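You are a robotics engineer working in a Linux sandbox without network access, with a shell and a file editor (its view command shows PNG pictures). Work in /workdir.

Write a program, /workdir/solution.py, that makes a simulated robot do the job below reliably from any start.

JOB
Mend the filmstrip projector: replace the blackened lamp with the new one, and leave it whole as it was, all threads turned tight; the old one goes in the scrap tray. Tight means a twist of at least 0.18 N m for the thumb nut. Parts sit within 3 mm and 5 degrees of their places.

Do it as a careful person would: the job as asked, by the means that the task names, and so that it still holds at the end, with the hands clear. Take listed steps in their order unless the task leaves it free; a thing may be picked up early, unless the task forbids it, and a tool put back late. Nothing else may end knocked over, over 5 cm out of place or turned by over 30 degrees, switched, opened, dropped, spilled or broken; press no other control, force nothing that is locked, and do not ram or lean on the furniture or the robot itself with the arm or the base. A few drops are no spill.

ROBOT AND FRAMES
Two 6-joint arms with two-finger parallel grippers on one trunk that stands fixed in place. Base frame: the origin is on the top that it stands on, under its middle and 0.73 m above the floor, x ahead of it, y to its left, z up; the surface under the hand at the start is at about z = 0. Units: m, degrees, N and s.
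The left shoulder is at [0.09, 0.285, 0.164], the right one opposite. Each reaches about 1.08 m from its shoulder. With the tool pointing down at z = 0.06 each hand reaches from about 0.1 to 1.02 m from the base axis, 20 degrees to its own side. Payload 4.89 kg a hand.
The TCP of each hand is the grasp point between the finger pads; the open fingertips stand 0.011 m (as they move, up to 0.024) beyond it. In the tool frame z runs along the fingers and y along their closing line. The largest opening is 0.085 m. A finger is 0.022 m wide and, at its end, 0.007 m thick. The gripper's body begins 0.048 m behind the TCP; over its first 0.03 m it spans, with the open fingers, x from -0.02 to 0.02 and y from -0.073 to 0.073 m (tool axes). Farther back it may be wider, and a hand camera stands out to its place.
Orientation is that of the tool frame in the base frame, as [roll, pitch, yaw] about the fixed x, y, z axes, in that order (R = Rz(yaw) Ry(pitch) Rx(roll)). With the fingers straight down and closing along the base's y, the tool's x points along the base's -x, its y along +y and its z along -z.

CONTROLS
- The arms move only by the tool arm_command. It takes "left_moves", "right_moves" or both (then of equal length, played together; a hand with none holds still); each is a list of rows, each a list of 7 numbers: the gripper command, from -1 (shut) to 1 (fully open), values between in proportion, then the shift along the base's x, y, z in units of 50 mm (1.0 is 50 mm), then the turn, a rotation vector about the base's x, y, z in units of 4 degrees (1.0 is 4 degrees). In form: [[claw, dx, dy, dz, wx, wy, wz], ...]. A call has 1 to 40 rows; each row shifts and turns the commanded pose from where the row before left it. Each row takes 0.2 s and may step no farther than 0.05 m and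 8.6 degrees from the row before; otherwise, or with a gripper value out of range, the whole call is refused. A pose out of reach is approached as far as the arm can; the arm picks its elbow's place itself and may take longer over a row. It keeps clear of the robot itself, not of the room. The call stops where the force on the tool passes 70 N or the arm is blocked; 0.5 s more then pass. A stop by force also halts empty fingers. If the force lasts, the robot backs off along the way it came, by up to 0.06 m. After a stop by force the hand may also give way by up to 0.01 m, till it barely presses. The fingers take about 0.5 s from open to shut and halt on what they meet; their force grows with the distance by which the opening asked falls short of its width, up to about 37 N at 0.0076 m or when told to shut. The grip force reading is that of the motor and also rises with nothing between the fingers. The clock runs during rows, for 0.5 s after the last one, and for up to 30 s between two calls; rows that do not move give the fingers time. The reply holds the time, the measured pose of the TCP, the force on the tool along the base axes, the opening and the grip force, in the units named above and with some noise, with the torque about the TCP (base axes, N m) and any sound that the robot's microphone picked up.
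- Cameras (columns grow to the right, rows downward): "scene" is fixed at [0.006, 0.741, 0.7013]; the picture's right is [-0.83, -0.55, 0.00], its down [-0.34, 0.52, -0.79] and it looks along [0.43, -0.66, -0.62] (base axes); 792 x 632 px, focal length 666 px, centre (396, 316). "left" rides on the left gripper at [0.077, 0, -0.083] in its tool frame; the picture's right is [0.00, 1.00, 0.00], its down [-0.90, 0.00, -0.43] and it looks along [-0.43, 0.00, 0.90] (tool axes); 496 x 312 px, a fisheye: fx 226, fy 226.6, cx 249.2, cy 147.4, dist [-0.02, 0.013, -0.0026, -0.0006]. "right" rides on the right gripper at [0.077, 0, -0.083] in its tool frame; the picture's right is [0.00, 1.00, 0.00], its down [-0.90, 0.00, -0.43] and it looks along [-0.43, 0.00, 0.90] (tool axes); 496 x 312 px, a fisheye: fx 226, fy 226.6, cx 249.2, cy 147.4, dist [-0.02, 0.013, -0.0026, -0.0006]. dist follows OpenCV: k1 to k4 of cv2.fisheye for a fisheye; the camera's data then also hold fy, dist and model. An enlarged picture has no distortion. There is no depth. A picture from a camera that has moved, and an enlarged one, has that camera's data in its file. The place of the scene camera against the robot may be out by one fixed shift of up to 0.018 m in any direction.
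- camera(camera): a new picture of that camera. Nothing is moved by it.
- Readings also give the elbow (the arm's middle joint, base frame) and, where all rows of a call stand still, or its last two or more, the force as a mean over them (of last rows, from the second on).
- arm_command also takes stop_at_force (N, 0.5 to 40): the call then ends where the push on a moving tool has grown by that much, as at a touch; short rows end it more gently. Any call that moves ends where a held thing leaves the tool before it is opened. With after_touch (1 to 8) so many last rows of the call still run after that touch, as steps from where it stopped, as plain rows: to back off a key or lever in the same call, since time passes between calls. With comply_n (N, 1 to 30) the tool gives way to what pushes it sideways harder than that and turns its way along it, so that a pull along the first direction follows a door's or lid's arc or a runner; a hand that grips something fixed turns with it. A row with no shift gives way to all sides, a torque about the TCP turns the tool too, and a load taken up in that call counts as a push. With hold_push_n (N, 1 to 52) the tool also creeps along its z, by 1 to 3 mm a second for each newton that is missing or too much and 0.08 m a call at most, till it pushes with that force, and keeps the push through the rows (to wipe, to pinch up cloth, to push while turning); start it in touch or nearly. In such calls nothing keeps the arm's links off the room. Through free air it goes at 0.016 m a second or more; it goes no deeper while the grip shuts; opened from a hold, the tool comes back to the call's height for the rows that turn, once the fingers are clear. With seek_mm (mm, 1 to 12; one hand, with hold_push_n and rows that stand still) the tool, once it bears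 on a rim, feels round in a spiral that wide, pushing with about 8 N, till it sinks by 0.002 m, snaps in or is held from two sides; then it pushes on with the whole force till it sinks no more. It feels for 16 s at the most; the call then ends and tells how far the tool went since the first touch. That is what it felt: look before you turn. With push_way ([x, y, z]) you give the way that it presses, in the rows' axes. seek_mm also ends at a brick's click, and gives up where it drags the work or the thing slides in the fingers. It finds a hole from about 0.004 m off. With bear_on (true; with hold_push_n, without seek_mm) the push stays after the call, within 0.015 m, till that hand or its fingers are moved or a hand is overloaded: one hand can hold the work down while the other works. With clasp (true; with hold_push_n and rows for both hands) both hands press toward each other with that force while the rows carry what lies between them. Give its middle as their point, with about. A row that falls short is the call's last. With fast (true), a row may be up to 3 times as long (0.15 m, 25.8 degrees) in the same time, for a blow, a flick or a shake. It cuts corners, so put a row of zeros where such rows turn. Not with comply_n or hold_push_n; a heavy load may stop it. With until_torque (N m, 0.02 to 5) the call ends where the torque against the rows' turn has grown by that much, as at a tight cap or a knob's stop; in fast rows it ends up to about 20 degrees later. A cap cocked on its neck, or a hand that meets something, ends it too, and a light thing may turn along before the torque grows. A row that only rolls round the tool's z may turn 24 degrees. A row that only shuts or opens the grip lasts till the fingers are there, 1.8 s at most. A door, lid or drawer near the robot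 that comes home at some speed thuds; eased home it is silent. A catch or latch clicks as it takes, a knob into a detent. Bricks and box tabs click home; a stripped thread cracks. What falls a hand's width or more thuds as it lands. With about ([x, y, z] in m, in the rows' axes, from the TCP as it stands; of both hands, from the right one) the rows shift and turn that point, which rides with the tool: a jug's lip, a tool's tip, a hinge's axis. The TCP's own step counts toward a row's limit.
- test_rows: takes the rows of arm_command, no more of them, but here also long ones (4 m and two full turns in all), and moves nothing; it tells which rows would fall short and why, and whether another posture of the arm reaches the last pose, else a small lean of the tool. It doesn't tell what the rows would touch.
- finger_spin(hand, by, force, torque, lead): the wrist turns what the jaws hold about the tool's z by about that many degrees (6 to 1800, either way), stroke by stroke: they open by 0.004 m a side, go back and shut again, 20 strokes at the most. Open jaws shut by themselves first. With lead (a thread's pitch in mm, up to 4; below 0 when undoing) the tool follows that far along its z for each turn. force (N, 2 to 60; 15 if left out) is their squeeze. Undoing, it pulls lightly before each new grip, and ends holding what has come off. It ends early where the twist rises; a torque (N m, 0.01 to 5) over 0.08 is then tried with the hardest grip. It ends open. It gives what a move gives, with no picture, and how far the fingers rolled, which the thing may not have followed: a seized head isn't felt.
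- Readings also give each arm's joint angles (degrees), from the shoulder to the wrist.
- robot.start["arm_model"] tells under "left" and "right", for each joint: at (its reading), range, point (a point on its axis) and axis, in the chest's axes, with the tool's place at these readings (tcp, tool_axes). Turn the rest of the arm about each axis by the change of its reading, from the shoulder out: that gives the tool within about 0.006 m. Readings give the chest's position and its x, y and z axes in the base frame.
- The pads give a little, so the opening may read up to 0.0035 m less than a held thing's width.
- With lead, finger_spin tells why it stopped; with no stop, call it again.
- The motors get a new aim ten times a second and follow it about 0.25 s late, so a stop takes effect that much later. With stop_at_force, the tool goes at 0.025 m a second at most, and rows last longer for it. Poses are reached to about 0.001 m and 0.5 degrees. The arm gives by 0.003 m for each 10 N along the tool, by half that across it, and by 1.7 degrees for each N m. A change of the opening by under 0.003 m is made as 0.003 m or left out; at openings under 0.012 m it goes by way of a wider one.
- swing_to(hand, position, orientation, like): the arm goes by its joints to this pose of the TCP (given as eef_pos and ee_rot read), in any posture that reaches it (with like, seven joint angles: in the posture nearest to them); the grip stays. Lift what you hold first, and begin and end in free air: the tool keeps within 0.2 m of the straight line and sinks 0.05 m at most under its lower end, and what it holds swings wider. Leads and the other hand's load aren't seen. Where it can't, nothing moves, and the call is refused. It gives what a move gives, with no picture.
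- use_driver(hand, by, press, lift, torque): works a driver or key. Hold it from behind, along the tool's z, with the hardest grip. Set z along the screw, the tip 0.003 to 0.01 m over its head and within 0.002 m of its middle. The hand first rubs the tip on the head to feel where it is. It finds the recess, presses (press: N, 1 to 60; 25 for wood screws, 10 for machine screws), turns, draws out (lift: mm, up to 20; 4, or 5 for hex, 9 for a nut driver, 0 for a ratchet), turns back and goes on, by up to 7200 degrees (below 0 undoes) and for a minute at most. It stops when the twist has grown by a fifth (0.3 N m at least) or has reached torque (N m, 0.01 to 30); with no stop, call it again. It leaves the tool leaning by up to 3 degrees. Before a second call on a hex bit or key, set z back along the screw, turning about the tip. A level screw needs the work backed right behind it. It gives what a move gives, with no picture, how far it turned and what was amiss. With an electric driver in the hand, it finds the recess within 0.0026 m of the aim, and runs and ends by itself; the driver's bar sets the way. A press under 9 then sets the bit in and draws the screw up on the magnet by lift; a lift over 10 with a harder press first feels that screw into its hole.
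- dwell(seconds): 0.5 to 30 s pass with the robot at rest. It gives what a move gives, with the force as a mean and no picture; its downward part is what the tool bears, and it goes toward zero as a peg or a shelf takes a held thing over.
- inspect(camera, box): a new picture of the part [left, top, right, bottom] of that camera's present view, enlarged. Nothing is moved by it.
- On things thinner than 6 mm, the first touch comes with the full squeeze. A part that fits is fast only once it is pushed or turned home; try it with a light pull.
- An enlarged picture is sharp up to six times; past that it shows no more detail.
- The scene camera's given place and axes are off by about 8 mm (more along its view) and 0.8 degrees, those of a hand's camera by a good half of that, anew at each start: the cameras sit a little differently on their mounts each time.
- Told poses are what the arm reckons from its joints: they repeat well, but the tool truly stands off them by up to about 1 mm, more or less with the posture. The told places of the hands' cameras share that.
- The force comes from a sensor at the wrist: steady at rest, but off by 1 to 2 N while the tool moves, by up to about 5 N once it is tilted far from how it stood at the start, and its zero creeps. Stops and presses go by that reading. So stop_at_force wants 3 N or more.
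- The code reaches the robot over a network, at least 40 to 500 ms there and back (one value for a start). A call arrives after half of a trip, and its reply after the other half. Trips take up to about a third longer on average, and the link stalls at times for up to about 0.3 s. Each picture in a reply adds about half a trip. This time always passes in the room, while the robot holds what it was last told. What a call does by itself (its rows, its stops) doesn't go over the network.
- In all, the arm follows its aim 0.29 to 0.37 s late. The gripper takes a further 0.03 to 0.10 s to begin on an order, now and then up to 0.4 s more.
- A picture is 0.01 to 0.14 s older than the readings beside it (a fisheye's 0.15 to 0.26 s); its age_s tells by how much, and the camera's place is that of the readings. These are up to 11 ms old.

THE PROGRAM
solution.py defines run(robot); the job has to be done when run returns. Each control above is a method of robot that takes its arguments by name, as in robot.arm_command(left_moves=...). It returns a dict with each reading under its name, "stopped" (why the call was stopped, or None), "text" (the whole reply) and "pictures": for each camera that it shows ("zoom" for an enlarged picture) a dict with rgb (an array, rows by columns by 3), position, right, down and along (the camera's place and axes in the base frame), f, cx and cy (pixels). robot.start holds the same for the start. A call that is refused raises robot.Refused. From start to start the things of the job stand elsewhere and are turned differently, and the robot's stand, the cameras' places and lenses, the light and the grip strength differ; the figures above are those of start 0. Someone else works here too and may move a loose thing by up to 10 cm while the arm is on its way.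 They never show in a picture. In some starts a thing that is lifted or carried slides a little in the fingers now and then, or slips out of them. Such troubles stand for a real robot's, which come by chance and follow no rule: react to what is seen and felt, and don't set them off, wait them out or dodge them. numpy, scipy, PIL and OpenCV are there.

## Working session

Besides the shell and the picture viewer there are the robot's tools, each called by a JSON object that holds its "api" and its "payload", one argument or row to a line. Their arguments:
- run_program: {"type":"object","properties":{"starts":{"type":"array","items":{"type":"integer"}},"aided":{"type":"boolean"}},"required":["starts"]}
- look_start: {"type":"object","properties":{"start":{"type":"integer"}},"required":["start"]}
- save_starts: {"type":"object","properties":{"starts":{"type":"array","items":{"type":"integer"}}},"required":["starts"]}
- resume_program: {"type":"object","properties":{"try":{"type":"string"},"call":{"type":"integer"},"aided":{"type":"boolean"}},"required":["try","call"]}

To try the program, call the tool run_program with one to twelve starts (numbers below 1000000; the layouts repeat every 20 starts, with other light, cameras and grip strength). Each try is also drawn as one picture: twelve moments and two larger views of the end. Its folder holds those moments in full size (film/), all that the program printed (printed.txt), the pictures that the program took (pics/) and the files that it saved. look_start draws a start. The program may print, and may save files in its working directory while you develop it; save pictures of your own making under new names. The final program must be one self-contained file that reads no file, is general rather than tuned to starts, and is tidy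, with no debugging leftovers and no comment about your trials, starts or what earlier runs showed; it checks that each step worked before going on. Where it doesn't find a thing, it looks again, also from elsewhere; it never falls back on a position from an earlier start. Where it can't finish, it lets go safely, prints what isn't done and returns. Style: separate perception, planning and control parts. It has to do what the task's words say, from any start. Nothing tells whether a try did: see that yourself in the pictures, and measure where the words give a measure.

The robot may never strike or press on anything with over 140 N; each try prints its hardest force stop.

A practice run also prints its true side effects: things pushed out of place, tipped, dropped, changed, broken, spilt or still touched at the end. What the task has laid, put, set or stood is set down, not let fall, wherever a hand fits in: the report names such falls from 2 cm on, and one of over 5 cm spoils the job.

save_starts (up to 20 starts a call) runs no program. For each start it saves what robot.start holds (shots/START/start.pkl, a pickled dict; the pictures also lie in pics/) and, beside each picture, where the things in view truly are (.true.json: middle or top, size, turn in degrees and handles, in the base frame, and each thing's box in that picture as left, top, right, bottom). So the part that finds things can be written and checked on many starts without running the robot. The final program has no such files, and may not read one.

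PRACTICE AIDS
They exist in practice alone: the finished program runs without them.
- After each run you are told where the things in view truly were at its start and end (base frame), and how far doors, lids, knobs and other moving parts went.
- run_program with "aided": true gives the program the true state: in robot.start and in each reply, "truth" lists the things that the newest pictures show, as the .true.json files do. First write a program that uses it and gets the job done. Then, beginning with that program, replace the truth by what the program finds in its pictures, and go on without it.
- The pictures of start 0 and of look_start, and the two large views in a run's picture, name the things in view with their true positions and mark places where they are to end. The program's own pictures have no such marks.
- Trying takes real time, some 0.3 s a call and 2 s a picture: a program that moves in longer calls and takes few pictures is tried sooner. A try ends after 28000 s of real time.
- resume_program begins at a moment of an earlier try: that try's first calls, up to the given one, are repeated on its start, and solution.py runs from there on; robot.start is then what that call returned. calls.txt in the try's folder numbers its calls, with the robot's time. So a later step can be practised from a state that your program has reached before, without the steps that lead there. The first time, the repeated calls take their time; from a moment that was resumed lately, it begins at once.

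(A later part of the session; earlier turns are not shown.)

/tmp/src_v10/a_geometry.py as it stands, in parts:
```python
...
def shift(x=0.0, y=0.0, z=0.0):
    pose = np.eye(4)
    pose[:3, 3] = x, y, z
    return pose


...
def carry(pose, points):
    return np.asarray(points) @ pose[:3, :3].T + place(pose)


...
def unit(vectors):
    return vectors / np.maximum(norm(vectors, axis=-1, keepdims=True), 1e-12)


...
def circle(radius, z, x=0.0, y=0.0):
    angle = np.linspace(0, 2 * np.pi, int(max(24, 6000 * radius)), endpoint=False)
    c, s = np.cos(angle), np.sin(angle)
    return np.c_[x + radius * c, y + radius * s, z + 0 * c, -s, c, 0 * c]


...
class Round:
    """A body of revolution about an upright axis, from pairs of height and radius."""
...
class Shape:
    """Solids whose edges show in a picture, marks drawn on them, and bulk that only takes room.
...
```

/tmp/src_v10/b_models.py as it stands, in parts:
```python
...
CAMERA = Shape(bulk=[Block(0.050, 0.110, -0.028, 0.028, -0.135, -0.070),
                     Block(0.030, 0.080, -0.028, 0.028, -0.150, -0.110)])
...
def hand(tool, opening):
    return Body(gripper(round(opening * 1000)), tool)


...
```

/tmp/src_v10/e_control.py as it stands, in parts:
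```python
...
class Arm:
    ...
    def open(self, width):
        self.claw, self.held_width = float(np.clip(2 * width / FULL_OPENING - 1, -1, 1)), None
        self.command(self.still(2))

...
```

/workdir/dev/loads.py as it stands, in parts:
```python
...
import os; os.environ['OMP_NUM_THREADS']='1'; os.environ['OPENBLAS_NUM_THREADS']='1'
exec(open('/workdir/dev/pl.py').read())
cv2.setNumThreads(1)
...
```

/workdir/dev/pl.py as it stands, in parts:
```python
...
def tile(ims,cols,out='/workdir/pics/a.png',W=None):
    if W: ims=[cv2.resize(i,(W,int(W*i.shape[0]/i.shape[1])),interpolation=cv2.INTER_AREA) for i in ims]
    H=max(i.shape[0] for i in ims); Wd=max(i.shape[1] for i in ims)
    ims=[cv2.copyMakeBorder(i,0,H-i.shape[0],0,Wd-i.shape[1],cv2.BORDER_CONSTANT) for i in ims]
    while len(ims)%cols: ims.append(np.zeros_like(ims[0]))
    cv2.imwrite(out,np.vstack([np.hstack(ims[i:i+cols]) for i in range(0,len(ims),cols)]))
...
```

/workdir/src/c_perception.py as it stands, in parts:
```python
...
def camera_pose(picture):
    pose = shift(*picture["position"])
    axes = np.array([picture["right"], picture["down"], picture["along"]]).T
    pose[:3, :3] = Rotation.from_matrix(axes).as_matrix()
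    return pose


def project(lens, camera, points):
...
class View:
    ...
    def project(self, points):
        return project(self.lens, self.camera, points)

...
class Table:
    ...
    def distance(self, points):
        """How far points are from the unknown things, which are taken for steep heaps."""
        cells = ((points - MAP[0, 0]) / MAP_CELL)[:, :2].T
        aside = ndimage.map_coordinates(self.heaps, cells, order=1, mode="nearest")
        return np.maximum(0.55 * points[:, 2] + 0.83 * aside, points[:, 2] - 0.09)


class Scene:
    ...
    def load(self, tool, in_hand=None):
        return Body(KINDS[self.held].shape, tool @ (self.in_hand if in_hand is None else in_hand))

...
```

View /workdir/pics/a.png

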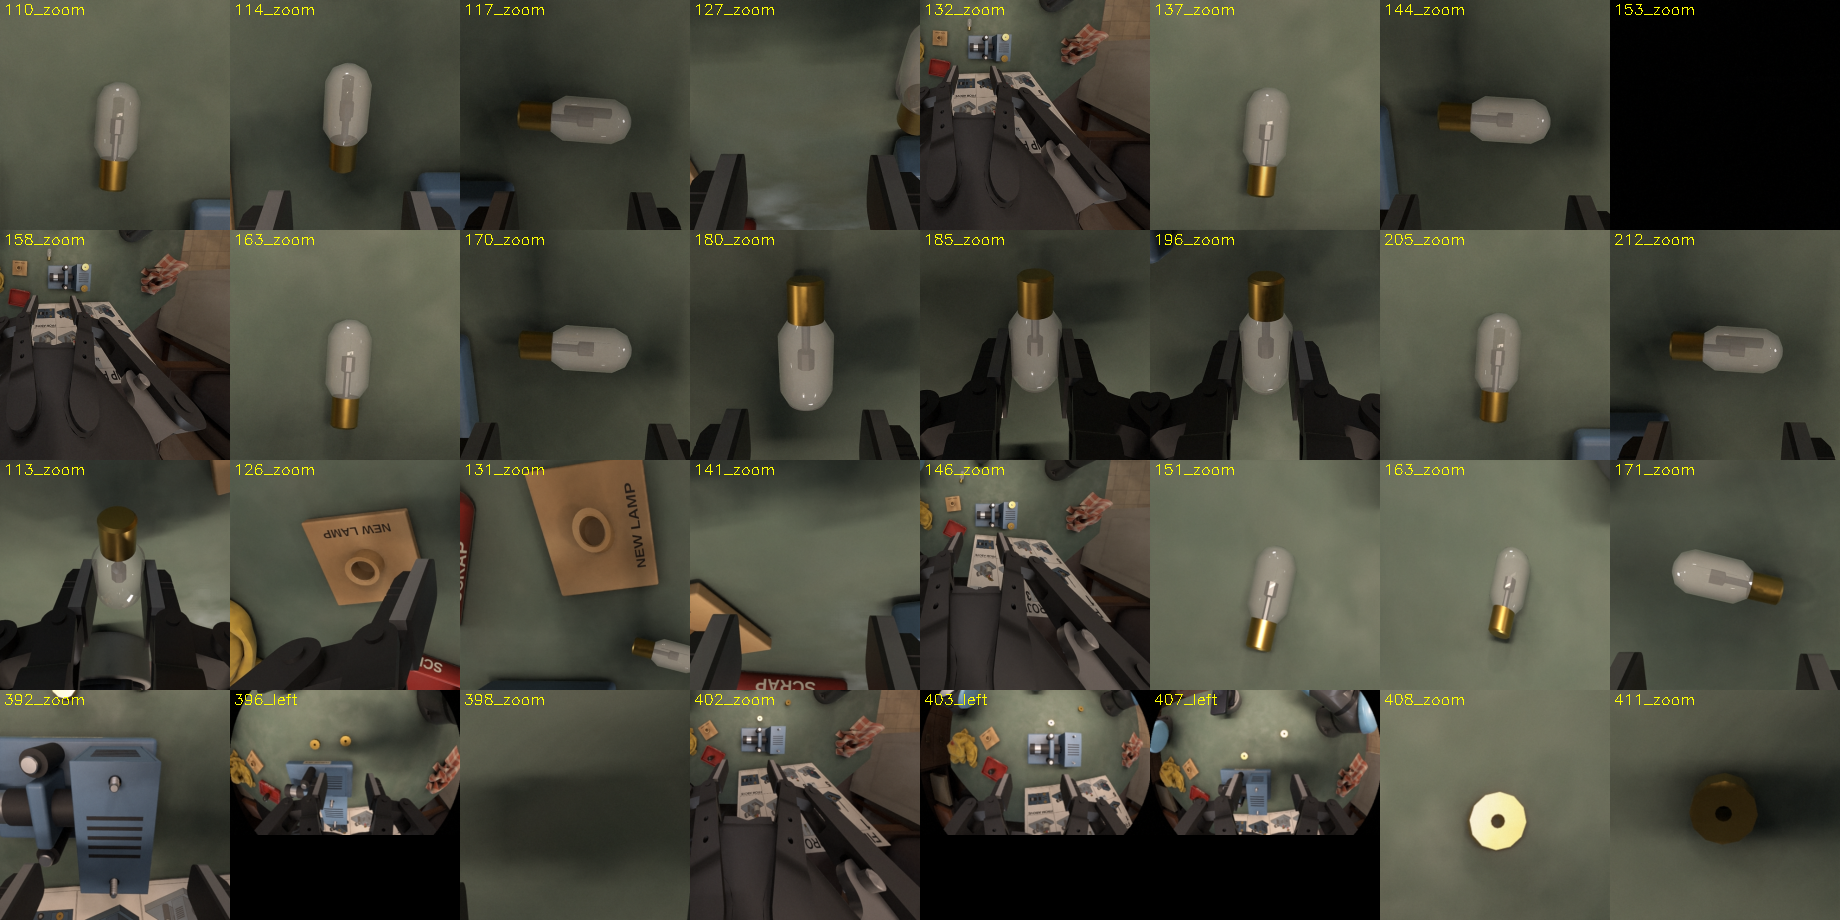

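```bash
cd /workdir; python - <<'E'
import json,glob,numpy as np,cv2,os
for n in (127,151,153,178,180):
    f=glob.glob(f'runs/049_start4018/pics/{n}_*.json')[0]; j=json.load(open(f)); im=cv2.imread(f[:-5]+'.png'); print(n,np.round(j['position'],3),np.round(j['along'],2),im.mean().round(1),im.max())
dark=[]; tot=0
for f in glob.glob('runs/04[589]_*/pics/*_zoom.png'):
    tot+=1
    if cv2.imread(f,cv2.IMREAD_REDUCED_GRAYSCALE_8).mean()<12: dark.append((f,np.round(json.load(open(f[:-4]+'.json'))['position'],3)))
print(tot,dark)
E
```

```text
127 [ 0.075 -0.067  0.106] [ 0.84 -0.06 -0.54] 65.5 172
151 [ 0.052 -0.019  0.152] [ 0.84 -0.06 -0.53] 60.5 232
153 [ 0.052 -0.016  0.107] [ 0.84 -0.06 -0.54] 0.6 8
178 [ 0.274 -0.035  0.206] [-0.43  0.03 -0.9 ] 63.9 252
180 [ 0.272 -0.034  0.168] [-0.42  0.03 -0.91] 56.5 253
4564 [('runs/049_start4018/pics/153_zoom.png', array([ 0.052, -0.016,  0.107]))]
```

```bash
cd /workdir; cat > /tmp/t3.py <<'E'
exec(open('/workdir/dev/rp.py').read())
ims=[]
cands=[]
for f in glob.glob('/workdir/runs/04[89]_*/pics/*_left.json'):
    j=json.load(open(f)); 
    if '/000_' in f: continue
    d=unit(np.array([0,0,0.08])-j['position']); cands.append((float(d@j['along']),f))
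cands.sort(reverse=True)
for c,f in (cands[0],cands[3],cands[10],cands[25]):
    pic=json.load(open(f)); im=cv2.resize(cv2.imread(f[:-5]+'.png'),None,fx=1.8,fy=1.8,interpolation=cv2.INTER_CUBIC); im=np.uint8(255*(im/255)**0.65)
    print(round(c,2),f[14:],np.round(pic['position'],2))
    for r,col in ((0.05,(0,255,0)),(0.08,(0,255,255))):
        for z in (0,0.1,0.2):
            for u in project(pic,camera_pose(pic),circle(r,z)[::8,:3]): cv2.circle(im,tuple(int(a*1.8) for a in u),1,col,-1)
    ims.append(im)
tile(ims,2)
E
python /tmp/t3.py
```

```text
0.93 049_start4021/pics/069_left.json [ 0.48 -0.22  0.39]
0.85 048_start4000/pics/544_left.json [0.12 0.05 0.4 ]
0.79 048_start4011/pics/489_left.json [0.16 0.06 0.4 ]
0.76 048_start4000/pics/510_left.json [0.17 0.07 0.4 ]
```

View /workdir/pics/a.png

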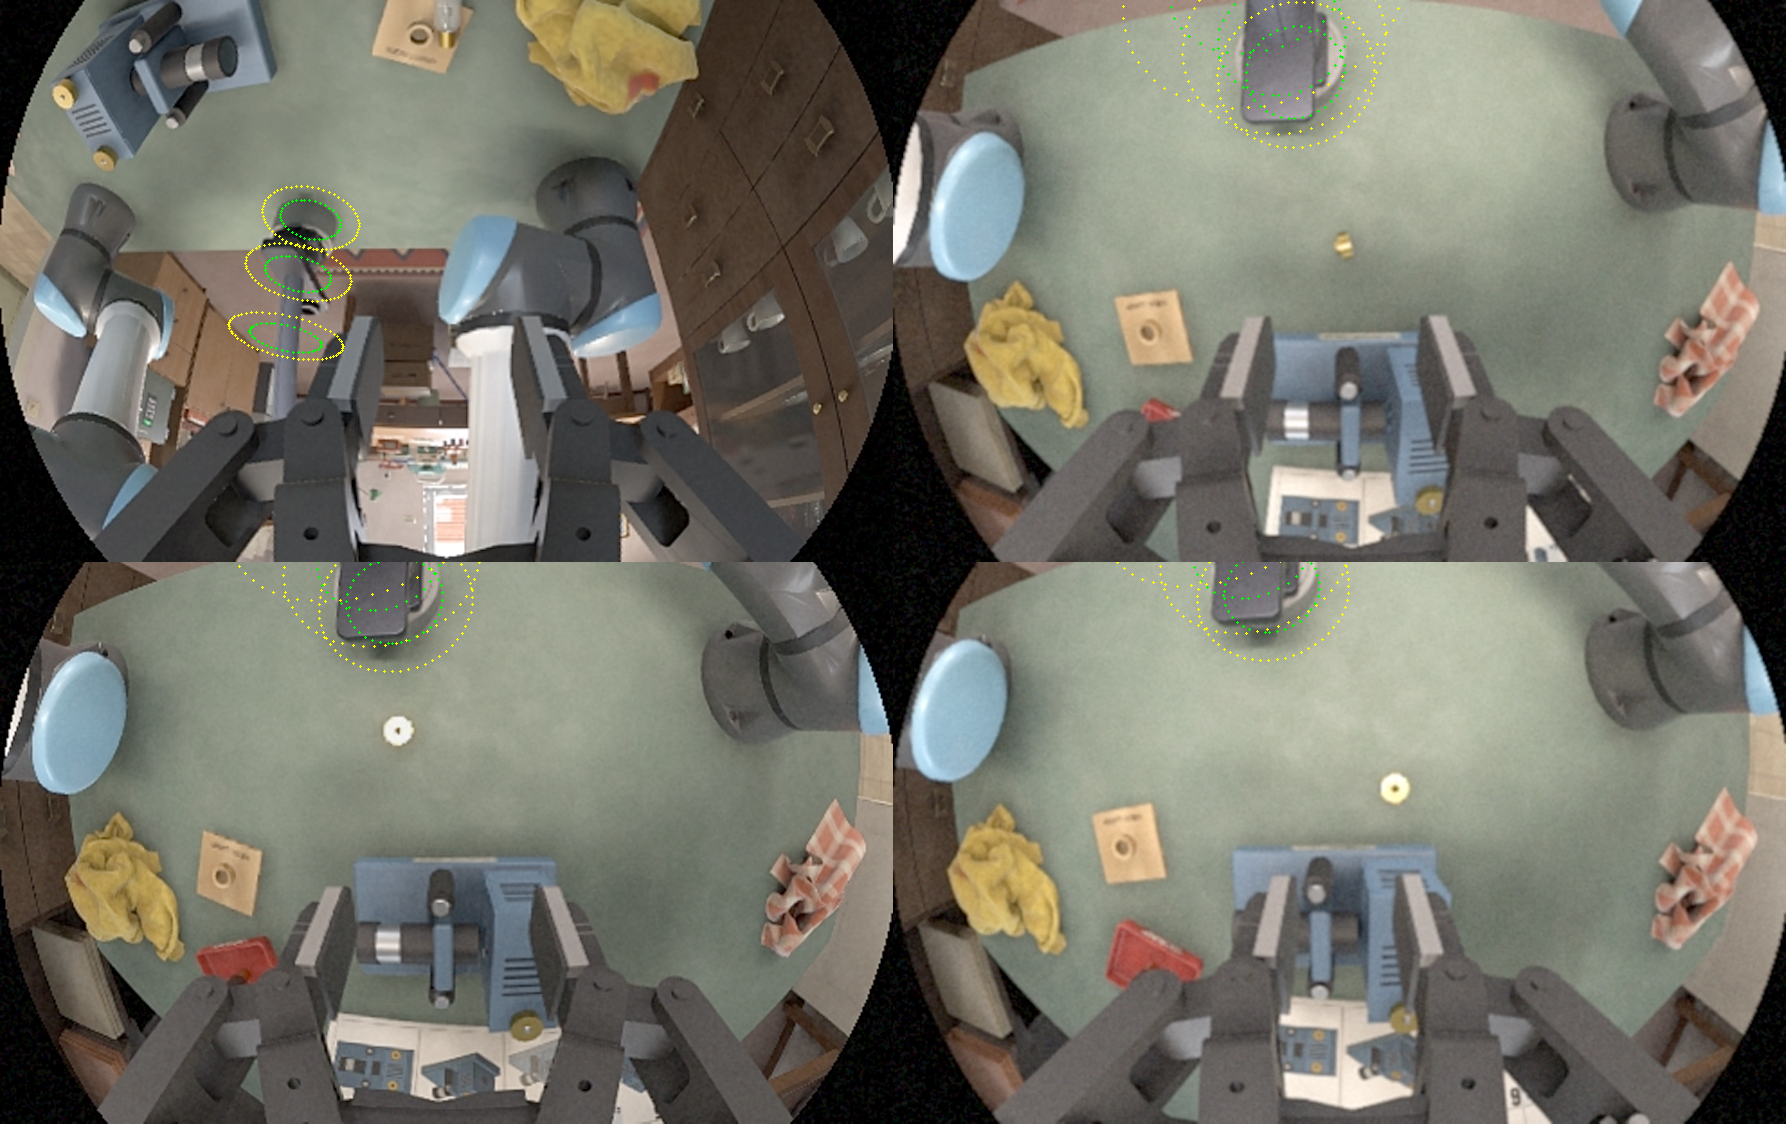

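```bash
cd /workdir; cat > dev/mast.py <<'E'
exec(open('/workdir/dev/pl.py').read())
import re
M=Shape(bulk=[Round((0,0.08),(0.15,0.08),(0.19,0.035),(1,0.035))])
for f in sorted(sum((glob.glob(f'/workdir/runs/{r}*/log.txt') for r in sys.argv[1:]),[])):
    best=(9,9,0,0); step=0
    for l in open(f):
        if l.startswith('=='): step=l.split()[1]
        m=re.match(r'(\d+) arm \S+ l \[(.*?)\] \[(.*?)\]',l)
        if m:
            T=shift(*map(float,m[2].split(','))); T[:3,:3]=Rotation.from_euler('xyz',list(map(float,m[3].split(','))),degrees=True).as_matrix()
            c=M.distance(carry(T,CAMERA.points)).min(); h=M.distance(hand(T,0.04).points).min()
            best=min(best,(min(c,h),c,step,m[1]))
    print(f.split('/')[3][4:].replace('start',''),'%d(s%s)'%(best[0]*1000,best[2]),end='  ')
E
python dev/mast.py 048 042 038
```

```text
40 14(s4)  41 -74(s4)  42 19(s11)  43 -47(s15)  44 -48(s4)  45 -65(s4)  46 20(s4)  47 -28(s4)  48 17(s11)  49 -66(s4)  50 -5(s4)  51 19(s11)  52 -38(s4)  53 -56(s15)  54 -50(s4)  55 -48(s4)  56 -32(s12)  57 19(s11)  58 -33(s4)  59 -20(s16)  60 16(s5)  61 -65(s16)  62 -27(s11)  63 -17(s15)  4000 -20(s16)  4001 -33(s4)  4002 17(s11)  4003 -30(s4)  4004 -46(s4)  4005 -65(s4)  4006 20(s4)  4007 -58(s5)  4008 19(s11)  4009 -73(s4)  4010 -7(s4)  4011 -48(s16)  
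```

```bash
cd /workdir; cat > /tmp/t4.py <<'E'
exec(open('/workdir/dev/pl.py').read())
import re
for s in (4009,4005,4004,4007,4001,4011,4002):
    rows=[]
    for l in open(f'/workdir/runs/048_start{s}/log.txt'):
        m=re.match(r'(\d+) arm (\S+) l \[(.*?)\] \[(.*?)\] F (\[.*?\])',l)
        if m:
            T=shift(*map(float,m[3].split(','))); T[:3,:3]=Rotation.from_euler('xyz',list(map(float,m[4].split(','))),degrees=True).as_matrix()
            P=carry(T,CAMERA.points); H=hand(T,0.04).points; r=norm(P[:,:2],axis=1); rh=norm(H[:,:2],axis=1)
            rows.append((min(r.min(),rh.min()),m[1],m[2],m[3],m[4],m[5],'cam',P[r.argmin()].round(3),'hand',H[rh.argmin()].round(3)))
    rows.sort(key=lambda r:r[0]); print(s,'%.3f'%rows[0][0],*rows[0][1:])
E
python /tmp/t4.py; grep -h -o "the arm would meet [a-z' ]*" runs/048*/log.txt | sort | uniq -c
python - <<'E'
import cv2,numpy as np
ims=[cv2.imread(f'/workdir/shots/{s}/pics/000_scene.png') for s in (0,1,2,3,9,3021)]
cv2.imwrite('/workdir/pics/a.png',np.vstack([np.hstack([np.uint8(255*(i[130:560,440:]/255)**0.6) for i in ims[k:k+3]]) for k in (0,3)]))
E
```

```text
4009 0.006 89 140.1 0.1597, -0.0408, 0.0631 -179.9, -50.4, -33.6 [0.9, -0.6, 0.2] cam [ 0.064 -0.011  0.182] hand [-0.004 -0.004  0.156]
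4005 0.014 100 169.5 0.1696, -0.057, 0.0769 179.9, 31.9, 164.0 [-1.4, -1.3, 2.0] cam [ 0.014 -0.002  0.133] hand [ 0.048 -0.016  0.209]
4004 0.034 114 154.9 0.1871, -0.0688, 0.1222 180.0, 31.9, 166.1 [0.1, -0.7, -1.0] cam [ 0.033 -0.005  0.179] hand [ 0.068 -0.015  0.254]
4007 0.021 118 168.8 0.1552, -0.0119, 0.0777 179.7, -57.3, -35.5 [0.0, 2.0, 0.9] cam [0.05  0.03  0.184] hand [0.014 0.016 0.116]
4001 0.046 75 131.6 0.1863, -0.0343, 0.0778 -179.4, -57.9, -45.3 [2.1, 1.2, -2.5] cam [0.087 0.024 0.183] hand [0.033 0.033 0.167]
4011 0.031 448 1252.6 0.1415, 0.0099, 0.1172 180.0, 0.1, 179.9 [1.5, -0.5, -0.2] cam [ 0.031 -0.     0.252] hand [ 0.102 -0.     0.297]
4002 0.084 473 1264.6 0.1871, 0.0446, 0.0813 179.7, -19.7, -29.9 [0.4, -0.2, -0.7] cam [0.154 0.032 0.233] hand [0.073 0.042 0.238]
     85 the arm would meet the other arm
     55 the arm would meet the robot's body
```

View /workdir/pics/a.png

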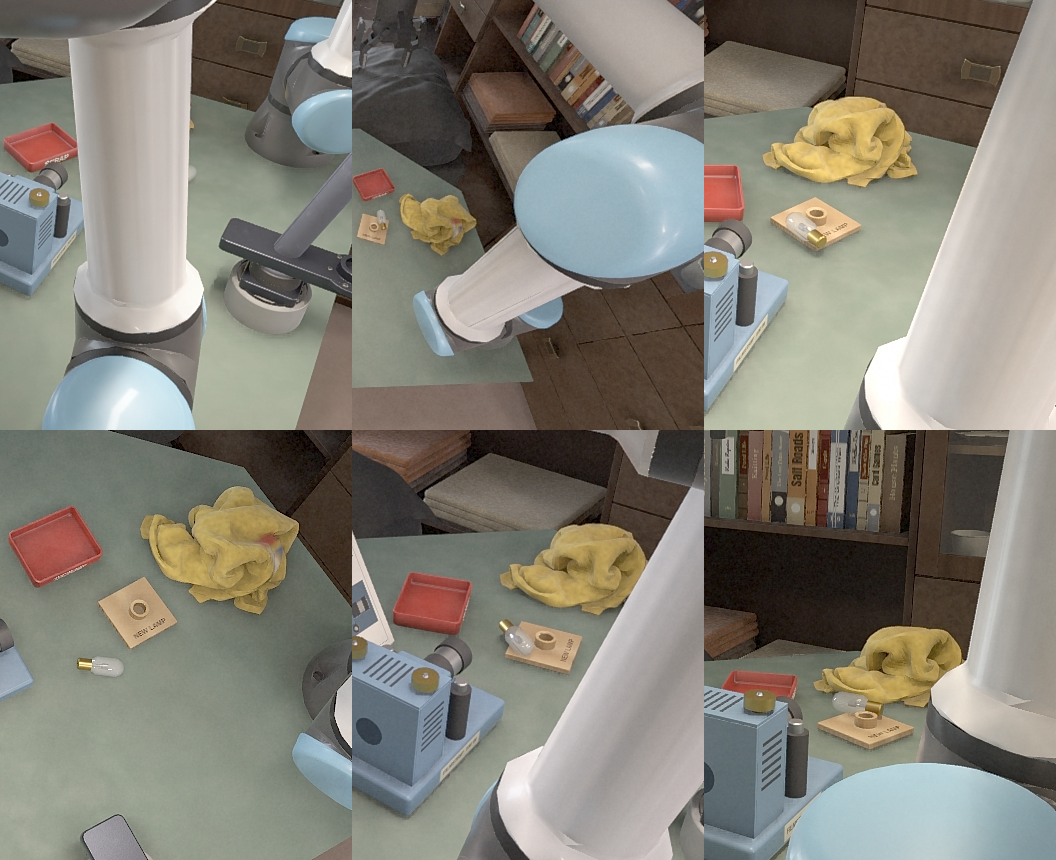

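```bash
cd /workdir; wc -l src/*; cmp solution.py dev/final_049.py && echo same; cat src/a_geometry.py src/b_models.py
```

```text
  215 src/a_geometry.py
  217 src/b_models.py
  547 src/c_perception.py
  350 src/d_planning.py
  139 src/e_control.py
  517 src/f_job.py
 1985 total
same
"""Replace the blackened lamp of a filmstrip projector with the new one.

The left arm does the work and looks with its own camera. Lengths are in metres, angles in
degrees, and poses are 4 x 4 matrices in the base frame unless a name says otherwise.
"""
import itertools
from contextlib import suppress
from copy import copy
from dataclasses import dataclass
from functools import lru_cache, partial

import cv2
import numpy as np
from numpy.linalg import inv, norm
from scipy import ndimage
from scipy.optimize import least_squares
from scipy.spatial.transform import Rotation


class Failure(Exception):
    """A step did not work."""


# ==================================================================================================
# Geometry
# ==================================================================================================

def turn(x=0.0, y=0.0, z=0.0):
    """The pose that turns by a rotation vector."""
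    pose = np.eye(4)
    pose[:3, :3] = cv2.Rodrigues(np.radians([x, y, z], dtype=float))[0]
    return pose


def shift(x=0.0, y=0.0, z=0.0):
    pose = np.eye(4)
    pose[:3, 3] = x, y, z
    return pose


def place(pose):
    return pose[:3, 3]


def carry(pose, points):
    return np.asarray(points) @ pose[:3, :3].T + place(pose)


def about(pivot, motion):
    """A motion given in the frame `pivot`, in the outer frame."""
    return pivot @ motion @ inv(pivot)


def turned(pose, rotation):
    """The pose turned about its own origin by a rotation given in the outer frame."""
    return about(shift(*place(pose)), rotation) @ pose


def rotation_between(start, end):
    return Rotation.from_matrix(end[:3, :3] @ start[:3, :3].T).as_rotvec(degrees=True)


def swing(start, end):
    """The rotation vector that takes one unit vector to another by the shortest way."""
    axis = np.cross(start, end)
    return axis / max(norm(axis), 1e-12) * np.degrees(np.arctan2(norm(axis), np.dot(start, end)))


def unit(vectors):
    return vectors / np.maximum(norm(vectors, axis=-1, keepdims=True), 1e-12)


def heading(vector):
    return np.degrees(np.arctan2(vector[1], vector[0]))


def tilt(pose):
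    return np.degrees(np.arccos(np.clip(pose[2, 2], -1, 1)))


def levelling(pose):
    """The shortest turn that sets a pose upright."""
    return turn(*swing(pose[:3, 2], (0, 0, 1)))


def apart(point, others, distance=0.02):
    return all(norm(point - other) > distance for other in others)


def grid(xs, ys, z=0.0):
    x, y = np.meshgrid(xs, ys, indexing="ij")
    return np.stack([x, y, np.full_like(x, z)], -1)


def line(start, end, step=0.001):
    """Points along a straight edge, each with the edge's direction."""
    start, end = np.asarray(start, float), np.asarray(end, float)
    count = int(np.clip(norm(end - start) / step, 2, 100))
    points = start + np.outer((np.arange(count) + 0.5) / count, end - start)
    return np.c_[points, np.tile(unit(end - start), (count, 1))]


def polygon(corners):
    return np.vstack([line(a, b) for a, b in zip(corners, np.roll(corners, -1, 0))])


def rectangle(x0, x1, y0, y1, z):
    return polygon([(x0, y0, z), (x1, y0, z), (x1, y1, z), (x0, y1, z)])


def circle(radius, z, x=0.0, y=0.0):
    angle = np.linspace(0, 2 * np.pi, int(max(24, 6000 * radius)), endpoint=False)
    c, s = np.cos(angle), np.sin(angle)
    return np.c_[x + radius * c, y + radius * s, z + 0 * c, -s, c, 0 * c]


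def moved(pose, samples):
    """Points with directions (n x 6) in the outer frame."""
    return np.c_[carry(pose, samples[:, :3]), samples[:, 3:] @ pose[:3, :3].T]


def outer_distance(gaps):
    return norm(np.maximum(gaps, 0), axis=-1) + np.minimum(gaps.max(-1), 0)


class Block:
    """A box between two corners."""

    def __init__(self, x0, x1, y0, y1, z0, z1, opaque=True):
        self.opaque = opaque
        self.low, self.high = np.array([x0, y0, z0]), np.array([x1, y1, z1])
        uprights = [line((x, y, z0), (x, y, z1)) for x in (x0, x1) for y in (y0, y1)]
        self.edges = np.vstack([rectangle(x0, x1, y0, y1, z) for z in (z0, z1)] + uprights)
        self.skin = np.empty((0, 6))
        self.points = np.vstack([self.edges[::7, :3], *itertools.product((x0, x1), (y0, y1), (z0, z1))])

    def distance(self, points):
        return outer_distance(np.maximum(self.low - points, points - self.high))


class Round:
    """A body of revolution about an upright axis, from pairs of height and radius."""

    def __init__(self, *profile, x=0.0, y=0.0, opaque=True):
        self.opaque = opaque
        self.heights, self.radii = np.array(profile, float).T
        self.axis = np.array([x, y])
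        self.edges = np.vstack([circle(r, z, x, y) for z, r in (profile[0], profile[-1])])
        self.points = np.vstack([circle(r, z, x, y)[::6, :3] for z, r in profile])
        side = [line((r0, 0, z0), (r1, 0, z1)) for (z0, r0), (z1, r1) in zip(profile, profile[1:])]
        bends = [np.r_[r, 0, z, unit(before[-1, 3:] * (1 - share) + after[0, 3:] * share)]
                 for (z, r), before, after in zip(profile[1:], side, side[1:])
                 for share in np.linspace(0, 1, 12)]
        side = np.vstack(side + bends)
        side[:, 3:] = np.cross([0, 1, 0], side[:, 3:])
        self.skin = np.vstack([moved(shift(x, y) @ turn(z=a), side) for a in range(0, 360, 5)])

    def distance(self, points):
        z = points[..., 2]
        out = norm(points[..., :2] - self.axis, axis=-1) - np.interp(z, self.heights, self.radii)
        along = np.maximum(self.heights[0] - z, z - self.heights[-1])
        return outer_distance(np.stack([out, along], -1))


class Shape:
    """Solids whose edges show in a picture, marks drawn on them, and bulk that only takes room.

    `sideways` is the shape that shows instead to an eye beside or under it.
    """

    def __init__(self, solids=(), marks=(), bulk=(), sideways=None):
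        self.solids, self.sideways = [*solids, *bulk], sideways
        self.edges = np.vstack([np.empty((0, 6)), *(solid.edges for solid in solids), *marks])
        self.skin = np.vstack([np.empty((0, 6)), *(solid.skin for solid in solids)])
        self.points = np.vstack([solid.points for solid in self.solids])
        self.middle = np.round((self.points.min(0) + self.points.max(0)) / 2, 3)
        self.radius = norm(self.points - self.middle, axis=1).max()

    def distance(self, points, opaque=False):
        return np.min([solid.distance(points) for solid in self.solids if solid.opaque or not opaque], axis=0)

    def outline(self, eye):
        """Edges and rims as they run for an eye in the shape's frame, hidden ones included."""
        if self.sideways and eye[2] < abs(eye[1]):
            return self.sideways.outline(eye)
        sight = unit(eye - self.skin[:, :3])
        rim = np.abs(np.sum(sight * self.skin[:, 3:], 1)) < 0.045
        rims = np.c_[self.skin[rim, :3], np.cross(sight[rim], self.skin[rim, 3:])]
        return np.vstack([self.edges, rims])


@dataclass
class Body:
    shape: Shape
    pose: np.ndarray

    @property
    def middle(self):
        return carry(self.pose, self.shape.middle)

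    @property
    def points(self):
        return carry(self.pose, self.shape.points)

    def distance(self, points, opaque=False):
        return self.shape.distance(carry(inv(self.pose), points), opaque)

    def gap(self, other, enough=0.03):
        """The distance to another body; beyond `enough` it is only a lower bound."""
        bound = norm(self.middle - other.middle) - self.shape.radius - other.shape.radius
        if bound > enough:
            return bound
        return min(self.distance(other.points).min(), other.distance(self.points).min())


# ==================================================================================================
# Models of the hand and of the things
# ==================================================================================================

FULL_OPENING = 0.085
PAD = 0.011
DOWN = turn(y=180)
CAMERA = Shape(bulk=[Block(0.050, 0.110, -0.028, 0.028, -0.135, -0.070),
                     Block(0.030, 0.080, -0.028, 0.028, -0.150, -0.110)])


def fingertip(opening):
    """How far the fingertips stand beyond the TCP."""
    return 0.0245 - 0.0135 * (opening / FULL_OPENING) ** 2.6


@lru_cache(maxsize=None)
def gripper(millimetres):
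    """The gripper at an opening, in the tool frame."""
    tip, gap = fingertip(millimetres / 1000), millimetres / 2000
    links = [(PAD, 0.008, tip - 0.020, tip), (0.013, 0.015, tip - 0.042, tip - 0.020),
             (0.020, 0.032, -0.050, tip - 0.042)]
    fingers = [Block(-x, x, *sorted((side * gap, side * (gap + thick))), z0, z1)
               for x, thick, z0, z1 in links for side in (-1, 1)]
    return Shape(bulk=fingers + [Block(-0.020, 0.020, -0.073, 0.073, -0.085, -0.048),
                                 Block(-0.039, 0.039, -0.060, 0.060, -0.180, -0.085)])


def hand(tool, opening):
    return Body(gripper(round(opening * 1000)), tool)


# Each tint tests a pixel's redness, blueness and brightness: log ratios, relative to the table's.
TINTS = {
    "table": lambda r, b, v: (r + b < 0.13) & (r > -0.2) & (r < 0.09) & (b > -0.13) & (b < 0.12),
    "blue": lambda r, b, v: (b > 0.13) & (b - r > 0.14),
    "red": lambda r, b, v: (r > 0.6) & (b > -0.3),
    "wood": lambda r, b, v: (r > 0.18) & (r < 0.5) & (b < -0.08) & (b > -0.42),
    "brass": lambda r, b, v: np.where(((b < -0.24) & (r > 0.08) & (r < 0.7)) | ((v > 0.45) & (b < 0.05)) | (v > 0.7),
                                      1.0, 0.5 * ((b < -0.05) & (r > 0.1) & (r < 0.7))),
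    "clear": lambda r, b, v: (r + b > 0.075) & (r < 0.28) & (b > -0.04) & (b - r < 0.13) & (v > -0.8),
    "black": lambda r, b, v: (r + b > 0.11) & (r < 0.45) & (b > -0.1) & (b - r < 0.16) & (v < -0.1),
}


def patch(x0, x1, y0, y1, z, columns=4, rows=4):
    return grid(np.linspace(x0, x1, columns), np.linspace(y0, y1, rows), z).reshape(-1, 3)


def rings(radius, *heights, count=8):
    angle = np.linspace(0, 2 * np.pi, count, endpoint=False)
    return np.array([(radius * np.cos(a), radius * np.sin(a), z) for z in heights for a in angle])


def border(x0, x1, y0, y1, z, count=24):
    points = rectangle(x0, x1, y0, y1, z)[:, :3]
    return points[::len(points) // count]


@dataclass
class Pinch:
    """A way to hold a part. The pads meet `height` up its axis and reach `depth` past that point."""
    height: float
    depth: float
    width: float
    opening: float
    way: tuple = None  # the closing line in the part's frame; None for any diameter
    asides: tuple = (0,)  # how far off the middle of the pads the part may be taken


@dataclass
class Kind:
    """A sort of thing. Its frame stands on the middle of its foot, with z up."""
    shape: Shape
    patches: list  # (tint, points) that tell it in a picture; "not " before a tint turns the test round
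    period: float = 0  # the turn about z after which it looks the same; 0 if it is round
    rests: tuple = ((0, 0),)  # the turns about x and y in which it can lie
    topples: tuple = ()  # turns from which it falls by itself into a more upright rest
    leans: tuple = ()  # turns in which it can stay propped against a wall
    pinches: tuple = ()  # the first is the one with which it goes on the projector
    support: float = 0.4  # the share of its outline that has to show as edges

    def resting(self, rest):
        """The pose in which it lies on the plane z = 0, its middle over the origin."""
        pose = turn(*rest) @ shift(*-self.shape.middle)
        return shift(z=-carry(pose, self.shape.points)[:, 2].min()) @ pose


POST = 0.042
POST_TOP = 0.1505
TRAY_FLOOR = 0.004

# The projector's frame stands under the lamp, with x along the two posts and the lens toward -y.
PROJECTOR = Kind(
    Shape([Block(-0.0622, 0.0622, -0.155, 0.045, 0, 0.027),
           Block(-0.051, 0.051, -0.0255, 0.0255, 0.027, 0.0355),
           *(Round((0.036, 0.005), (0.112, 0.005), x=x) for x in (-POST, POST)),
           *(Round((0.112, 0.003), (0.1495, 0.003), (POST_TOP, 0.002), x=x) for x in (-POST, POST)),
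           *(Round((0.027, 0.012), (0.0925, 0.012), x=x, y=-0.068) for x in (-0.046, 0.046)),
           *(Round((0.0925, 0.0073), (0.1015, 0.007), x=x, y=-0.068) for x in (-0.046, 0.046))],
          bulk=[Block(-0.031, 0.031, -0.072, -0.057, 0.028, 0.107),
                Block(-0.019, 0.019, -0.150, -0.030, 0.055, 0.094),
                Round((0.036, 0.018), (0.042, 0.018)), Round((0.042, 0.011), (0.052, 0.011))]),
    [("blue", np.vstack([patch(-0.056, -0.04, -0.148, -0.1, 0.028, 2), patch(0.04, 0.056, -0.148, -0.1, 0.028, 2),
                         patch(-0.056, 0.056, 0.038, 0.038, 0.028, 8, 1)])),
     ("blue", patch(-0.026, 0.026, -0.065, -0.065, 0.105, 6, 1)),
     ("not blue", patch(-0.012, 0.012, -0.145, -0.085, 0.08, 3)),
     ("not blue", patch(-0.046, 0.046, -0.074, -0.062, 0.092, 2, 3)),
     ("not blue", border(-0.072, 0.072, -0.165, 0.055, 0.028))],
    period=360, support=0.33)

HOOD = Kind(
    Shape([Block(-0.055, 0.055, -0.029, 0.029, 0, 0.104)],
          [rectangle(x - 0.0015, x + 0.0015, -0.02, 0.02, 0.104) for x in 0.008 * np.arange(-2, 3)]),
    [("blue", border(-0.053, 0.053, -0.027, 0.027, 0.102)), ("blue", border(-0.053, 0.053, -0.027, 0.027, 0.002))],
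    period=180, pinches=(Pinch(0.095, 0.010, 0.058, 0.080, (0, 1, 0)),))


def bar_shape(foot, plate, top, **more):
    return Shape([Block(-0.05, 0.05, -0.011, 0.011, foot, plate), Block(-0.0176, 0.0176, -0.007, 0.007, plate, top)],
                 [circle(0.004, z, x) for x in (-POST, POST) for z in (foot, plate)], **more)


# The bar's edges are rounded, so they show inside its bulk, and most of all from above.
BAR = Kind(
    bar_shape(0.0014, 0.0034, 0.0152, sideways=bar_shape(0.0003, 0.0037, 0.016),
              bulk=[Block(-0.05, 0.05, -0.011, 0.011, 0, 0.0034, opaque=False),
                    Block(-0.0176, 0.0176, -0.0066, 0.0066, 0.0034, 0.0166, opaque=False)]),
    [("brass", np.vstack([border(-0.048, 0.048, -0.008, 0.008, 0.002),
                          patch(-0.015, 0.015, -0.004, 0.004, 0.013, 4, 2)]))],
    period=180, rests=((0, 0), (107, 0), (180, 0)), topples=((35, 0), (135, 0)),
    pinches=(Pinch(0.012, 0.0055, 0.014, 0.034, (0, 1, 0)),
             Pinch(0.012, 0.0055, 0.0356, 0.052, (1, 0, 0)),
             Pinch(0.0185, 0.0055, 0.0356, 0.052, (1, 0, 0), (0, 0.003, -0.003)),
             Pinch(0.002, 0.0025, 0.022, 0.032, (0, 1, 0)),
             Pinch(0.0083, 0.005, 0.0166, 0.028, (0, 0, 1))))

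CHIMNEY = Kind(
    Shape([Round((0, 0.022), (0.075, 0.022))], [circle(0.022, 0.058), circle(0.022, 0.008)]),
    [("black", np.vstack([rings(0.019, 0.061, 0.073), rings(0.008, 0.067)]))],
    rests=((0, 0), (0, 90), (0, 180)),
    pinches=(Pinch(0.068, 0.008, 0.044, 0.062), Pinch(0.0375, 0.012, 0.044, 0.062), Pinch(0.012, 0.008, 0.044, 0.062),
             Pinch(0.0375, 0.010, 0.075, FULL_OPENING, (0, 0, 1), (0, 0.010, -0.010))))

NUT = Kind(
    Shape([Round((0.004, 0.0132), (0.014, 0.0132)), Round((0, 0.007), (0.004, 0.007))],
          [circle(0.004, 0), circle(0.0032, 0.014)]),
    [("brass", rings(0.011, 0.006, 0.013))],
    rests=((0, 0), (0, 90), (0, 180)), topples=((0, 15),), leans=((0, 45), (0, 135)),
    pinches=(Pinch(0.009, 0.006, 0.027, 0.045),))


def lamp_kind(glass):
    return Kind(
        Shape([Round((0, 0.0066), (0.0012, 0.008), (0.018, 0.008)),
               Round((0.018, 0.008), (0.0251, 0.0125), (0.0524, 0.0125), (0.0599, 0.0087), (0.0627, 0.001),
                     opaque=glass == "black")]),
        [(glass, np.vstack([rings(0.010, 0.028, 0.04, 0.052), rings(0.004, 0.058)])),
         ("brass", rings(0.005, 0.005, 0.011, 0.017))],
        rests=((0, 0), (0, 90)), support=0.35,
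        pinches=(Pinch(0.041, 0.009, 0.0245, 0.039),
                 Pinch(0.0313, 0.008, 0.062, 0.078, (0, 0, 1), (0, 0.005, -0.005, 0.008, -0.008)),
                 Pinch(0.006, 0.006, 0.016, 0.028)))


TRAY = Kind(
    Shape(marks=[*(rectangle(-0.0555, 0.0555, -0.0454, 0.0454, z) for z in (0.0042, 0.0203)),
                 rectangle(-0.053, 0.053, -0.0428, 0.0428, 0.0203)],
          bulk=[Block(-0.055, 0.055, -0.045, 0.045, 0, TRAY_FLOOR),
                *(Block(x - 0.002, x + 0.002, -0.045, 0.045, 0, 0.020) for x in (-0.053, 0.053)),
                *(Block(-0.055, 0.055, y - 0.002, y + 0.002, 0, 0.020) for y in (-0.043, 0.043))]),
    [("red", border(-0.051, 0.051, -0.041, 0.041, 0.018)), ("not red", border(-0.064, 0.064, -0.054, 0.054, 0.018))],
    period=180)

HOLDER = Kind(
    Shape([Block(-0.04, 0.04, -0.04, 0.04, 0, 0.010), Round((0.010, 0.013), (0.022, 0.013))]),
    [("wood", border(-0.037, 0.037, -0.037, 0.037, 0.010)), ("not wood", border(-0.047, 0.047, -0.047, 0.047, 0.005))],
    period=90)

LEAFLET = Kind(
    Shape([Block(0, 0.002, -0.21, 0.21, 0, 0.297)]),
    [("clear", np.array([(0, y, z) for y in np.linspace(-0.202, 0.202, 12) for z in (0.008, 0.11)])),
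     ("table", patch(-0.012, -0.012, -0.2, 0.2, -0.006, 1, 12)),
     ("not clear", np.array([(0, y, z) for y in (-0.222, 0.222) for z in (0.01, 0.04, 0.07, 0.1)]))],
    period=360, rests=((0, 26.8),))

KINDS = {"projector": PROJECTOR, "leaflet": LEAFLET, "tray": TRAY, "holder": HOLDER,
         "hood": HOOD, "clamp bar": BAR, "chimney": CHIMNEY, "first nut": NUT, "second nut": NUT,
         "old lamp": lamp_kind("black"), "new lamp": lamp_kind("clear")}


@dataclass
class Seat:
    """Where a part sits on the projector."""
    pose: np.ndarray
    entry: float  # how high over that it first meets its guide
    askew: tuple = ()  # poses in which it can hang when it has missed its guide


def hooked_poses():
    """The bar with one hole on a post. Its free end lies on the other post, or on the chimney, or hangs beside it."""
    ways = [(0.118, 0, 22, roll) for roll in (0, -12, 12)]
    ways += [(0.1115, side * yaw, 0, 0) for yaw in (10, 18, 26) for side in (-1, 1)]
    ways += [(0.135, side * yaw, -22, 0) for yaw in (12, 24) for side in (-1, 1)]
    return tuple(turn(z=end) @ shift(-POST, 0, height) @ turn(z=yaw) @ turn(y=-pitch) @ turn(x=roll) @ shift(POST)
                 for height, yaw, pitch, roll in ways for end in (0, 180))


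SEATS = {"old lamp": Seat(shift(z=0.042), 0.010), "new lamp": Seat(shift(z=0.042), 0.010),
         "chimney": Seat(shift(z=0.036), 0.006), "clamp bar": Seat(shift(z=0.1115), 0.038, hooked_poses()),
         "hood": Seat(shift(z=0.030), 0.019),
         "first nut": Seat(shift(-POST, 0, 0.134), 0.016), "second nut": Seat(shift(POST, 0, 0.134), 0.016)}
NUTS = ("first nut", "second nut")
COVERS = ("chimney", "clamp bar", "hood")
SUPPORTS = ("projector", "hood", "tray", "holder")
```

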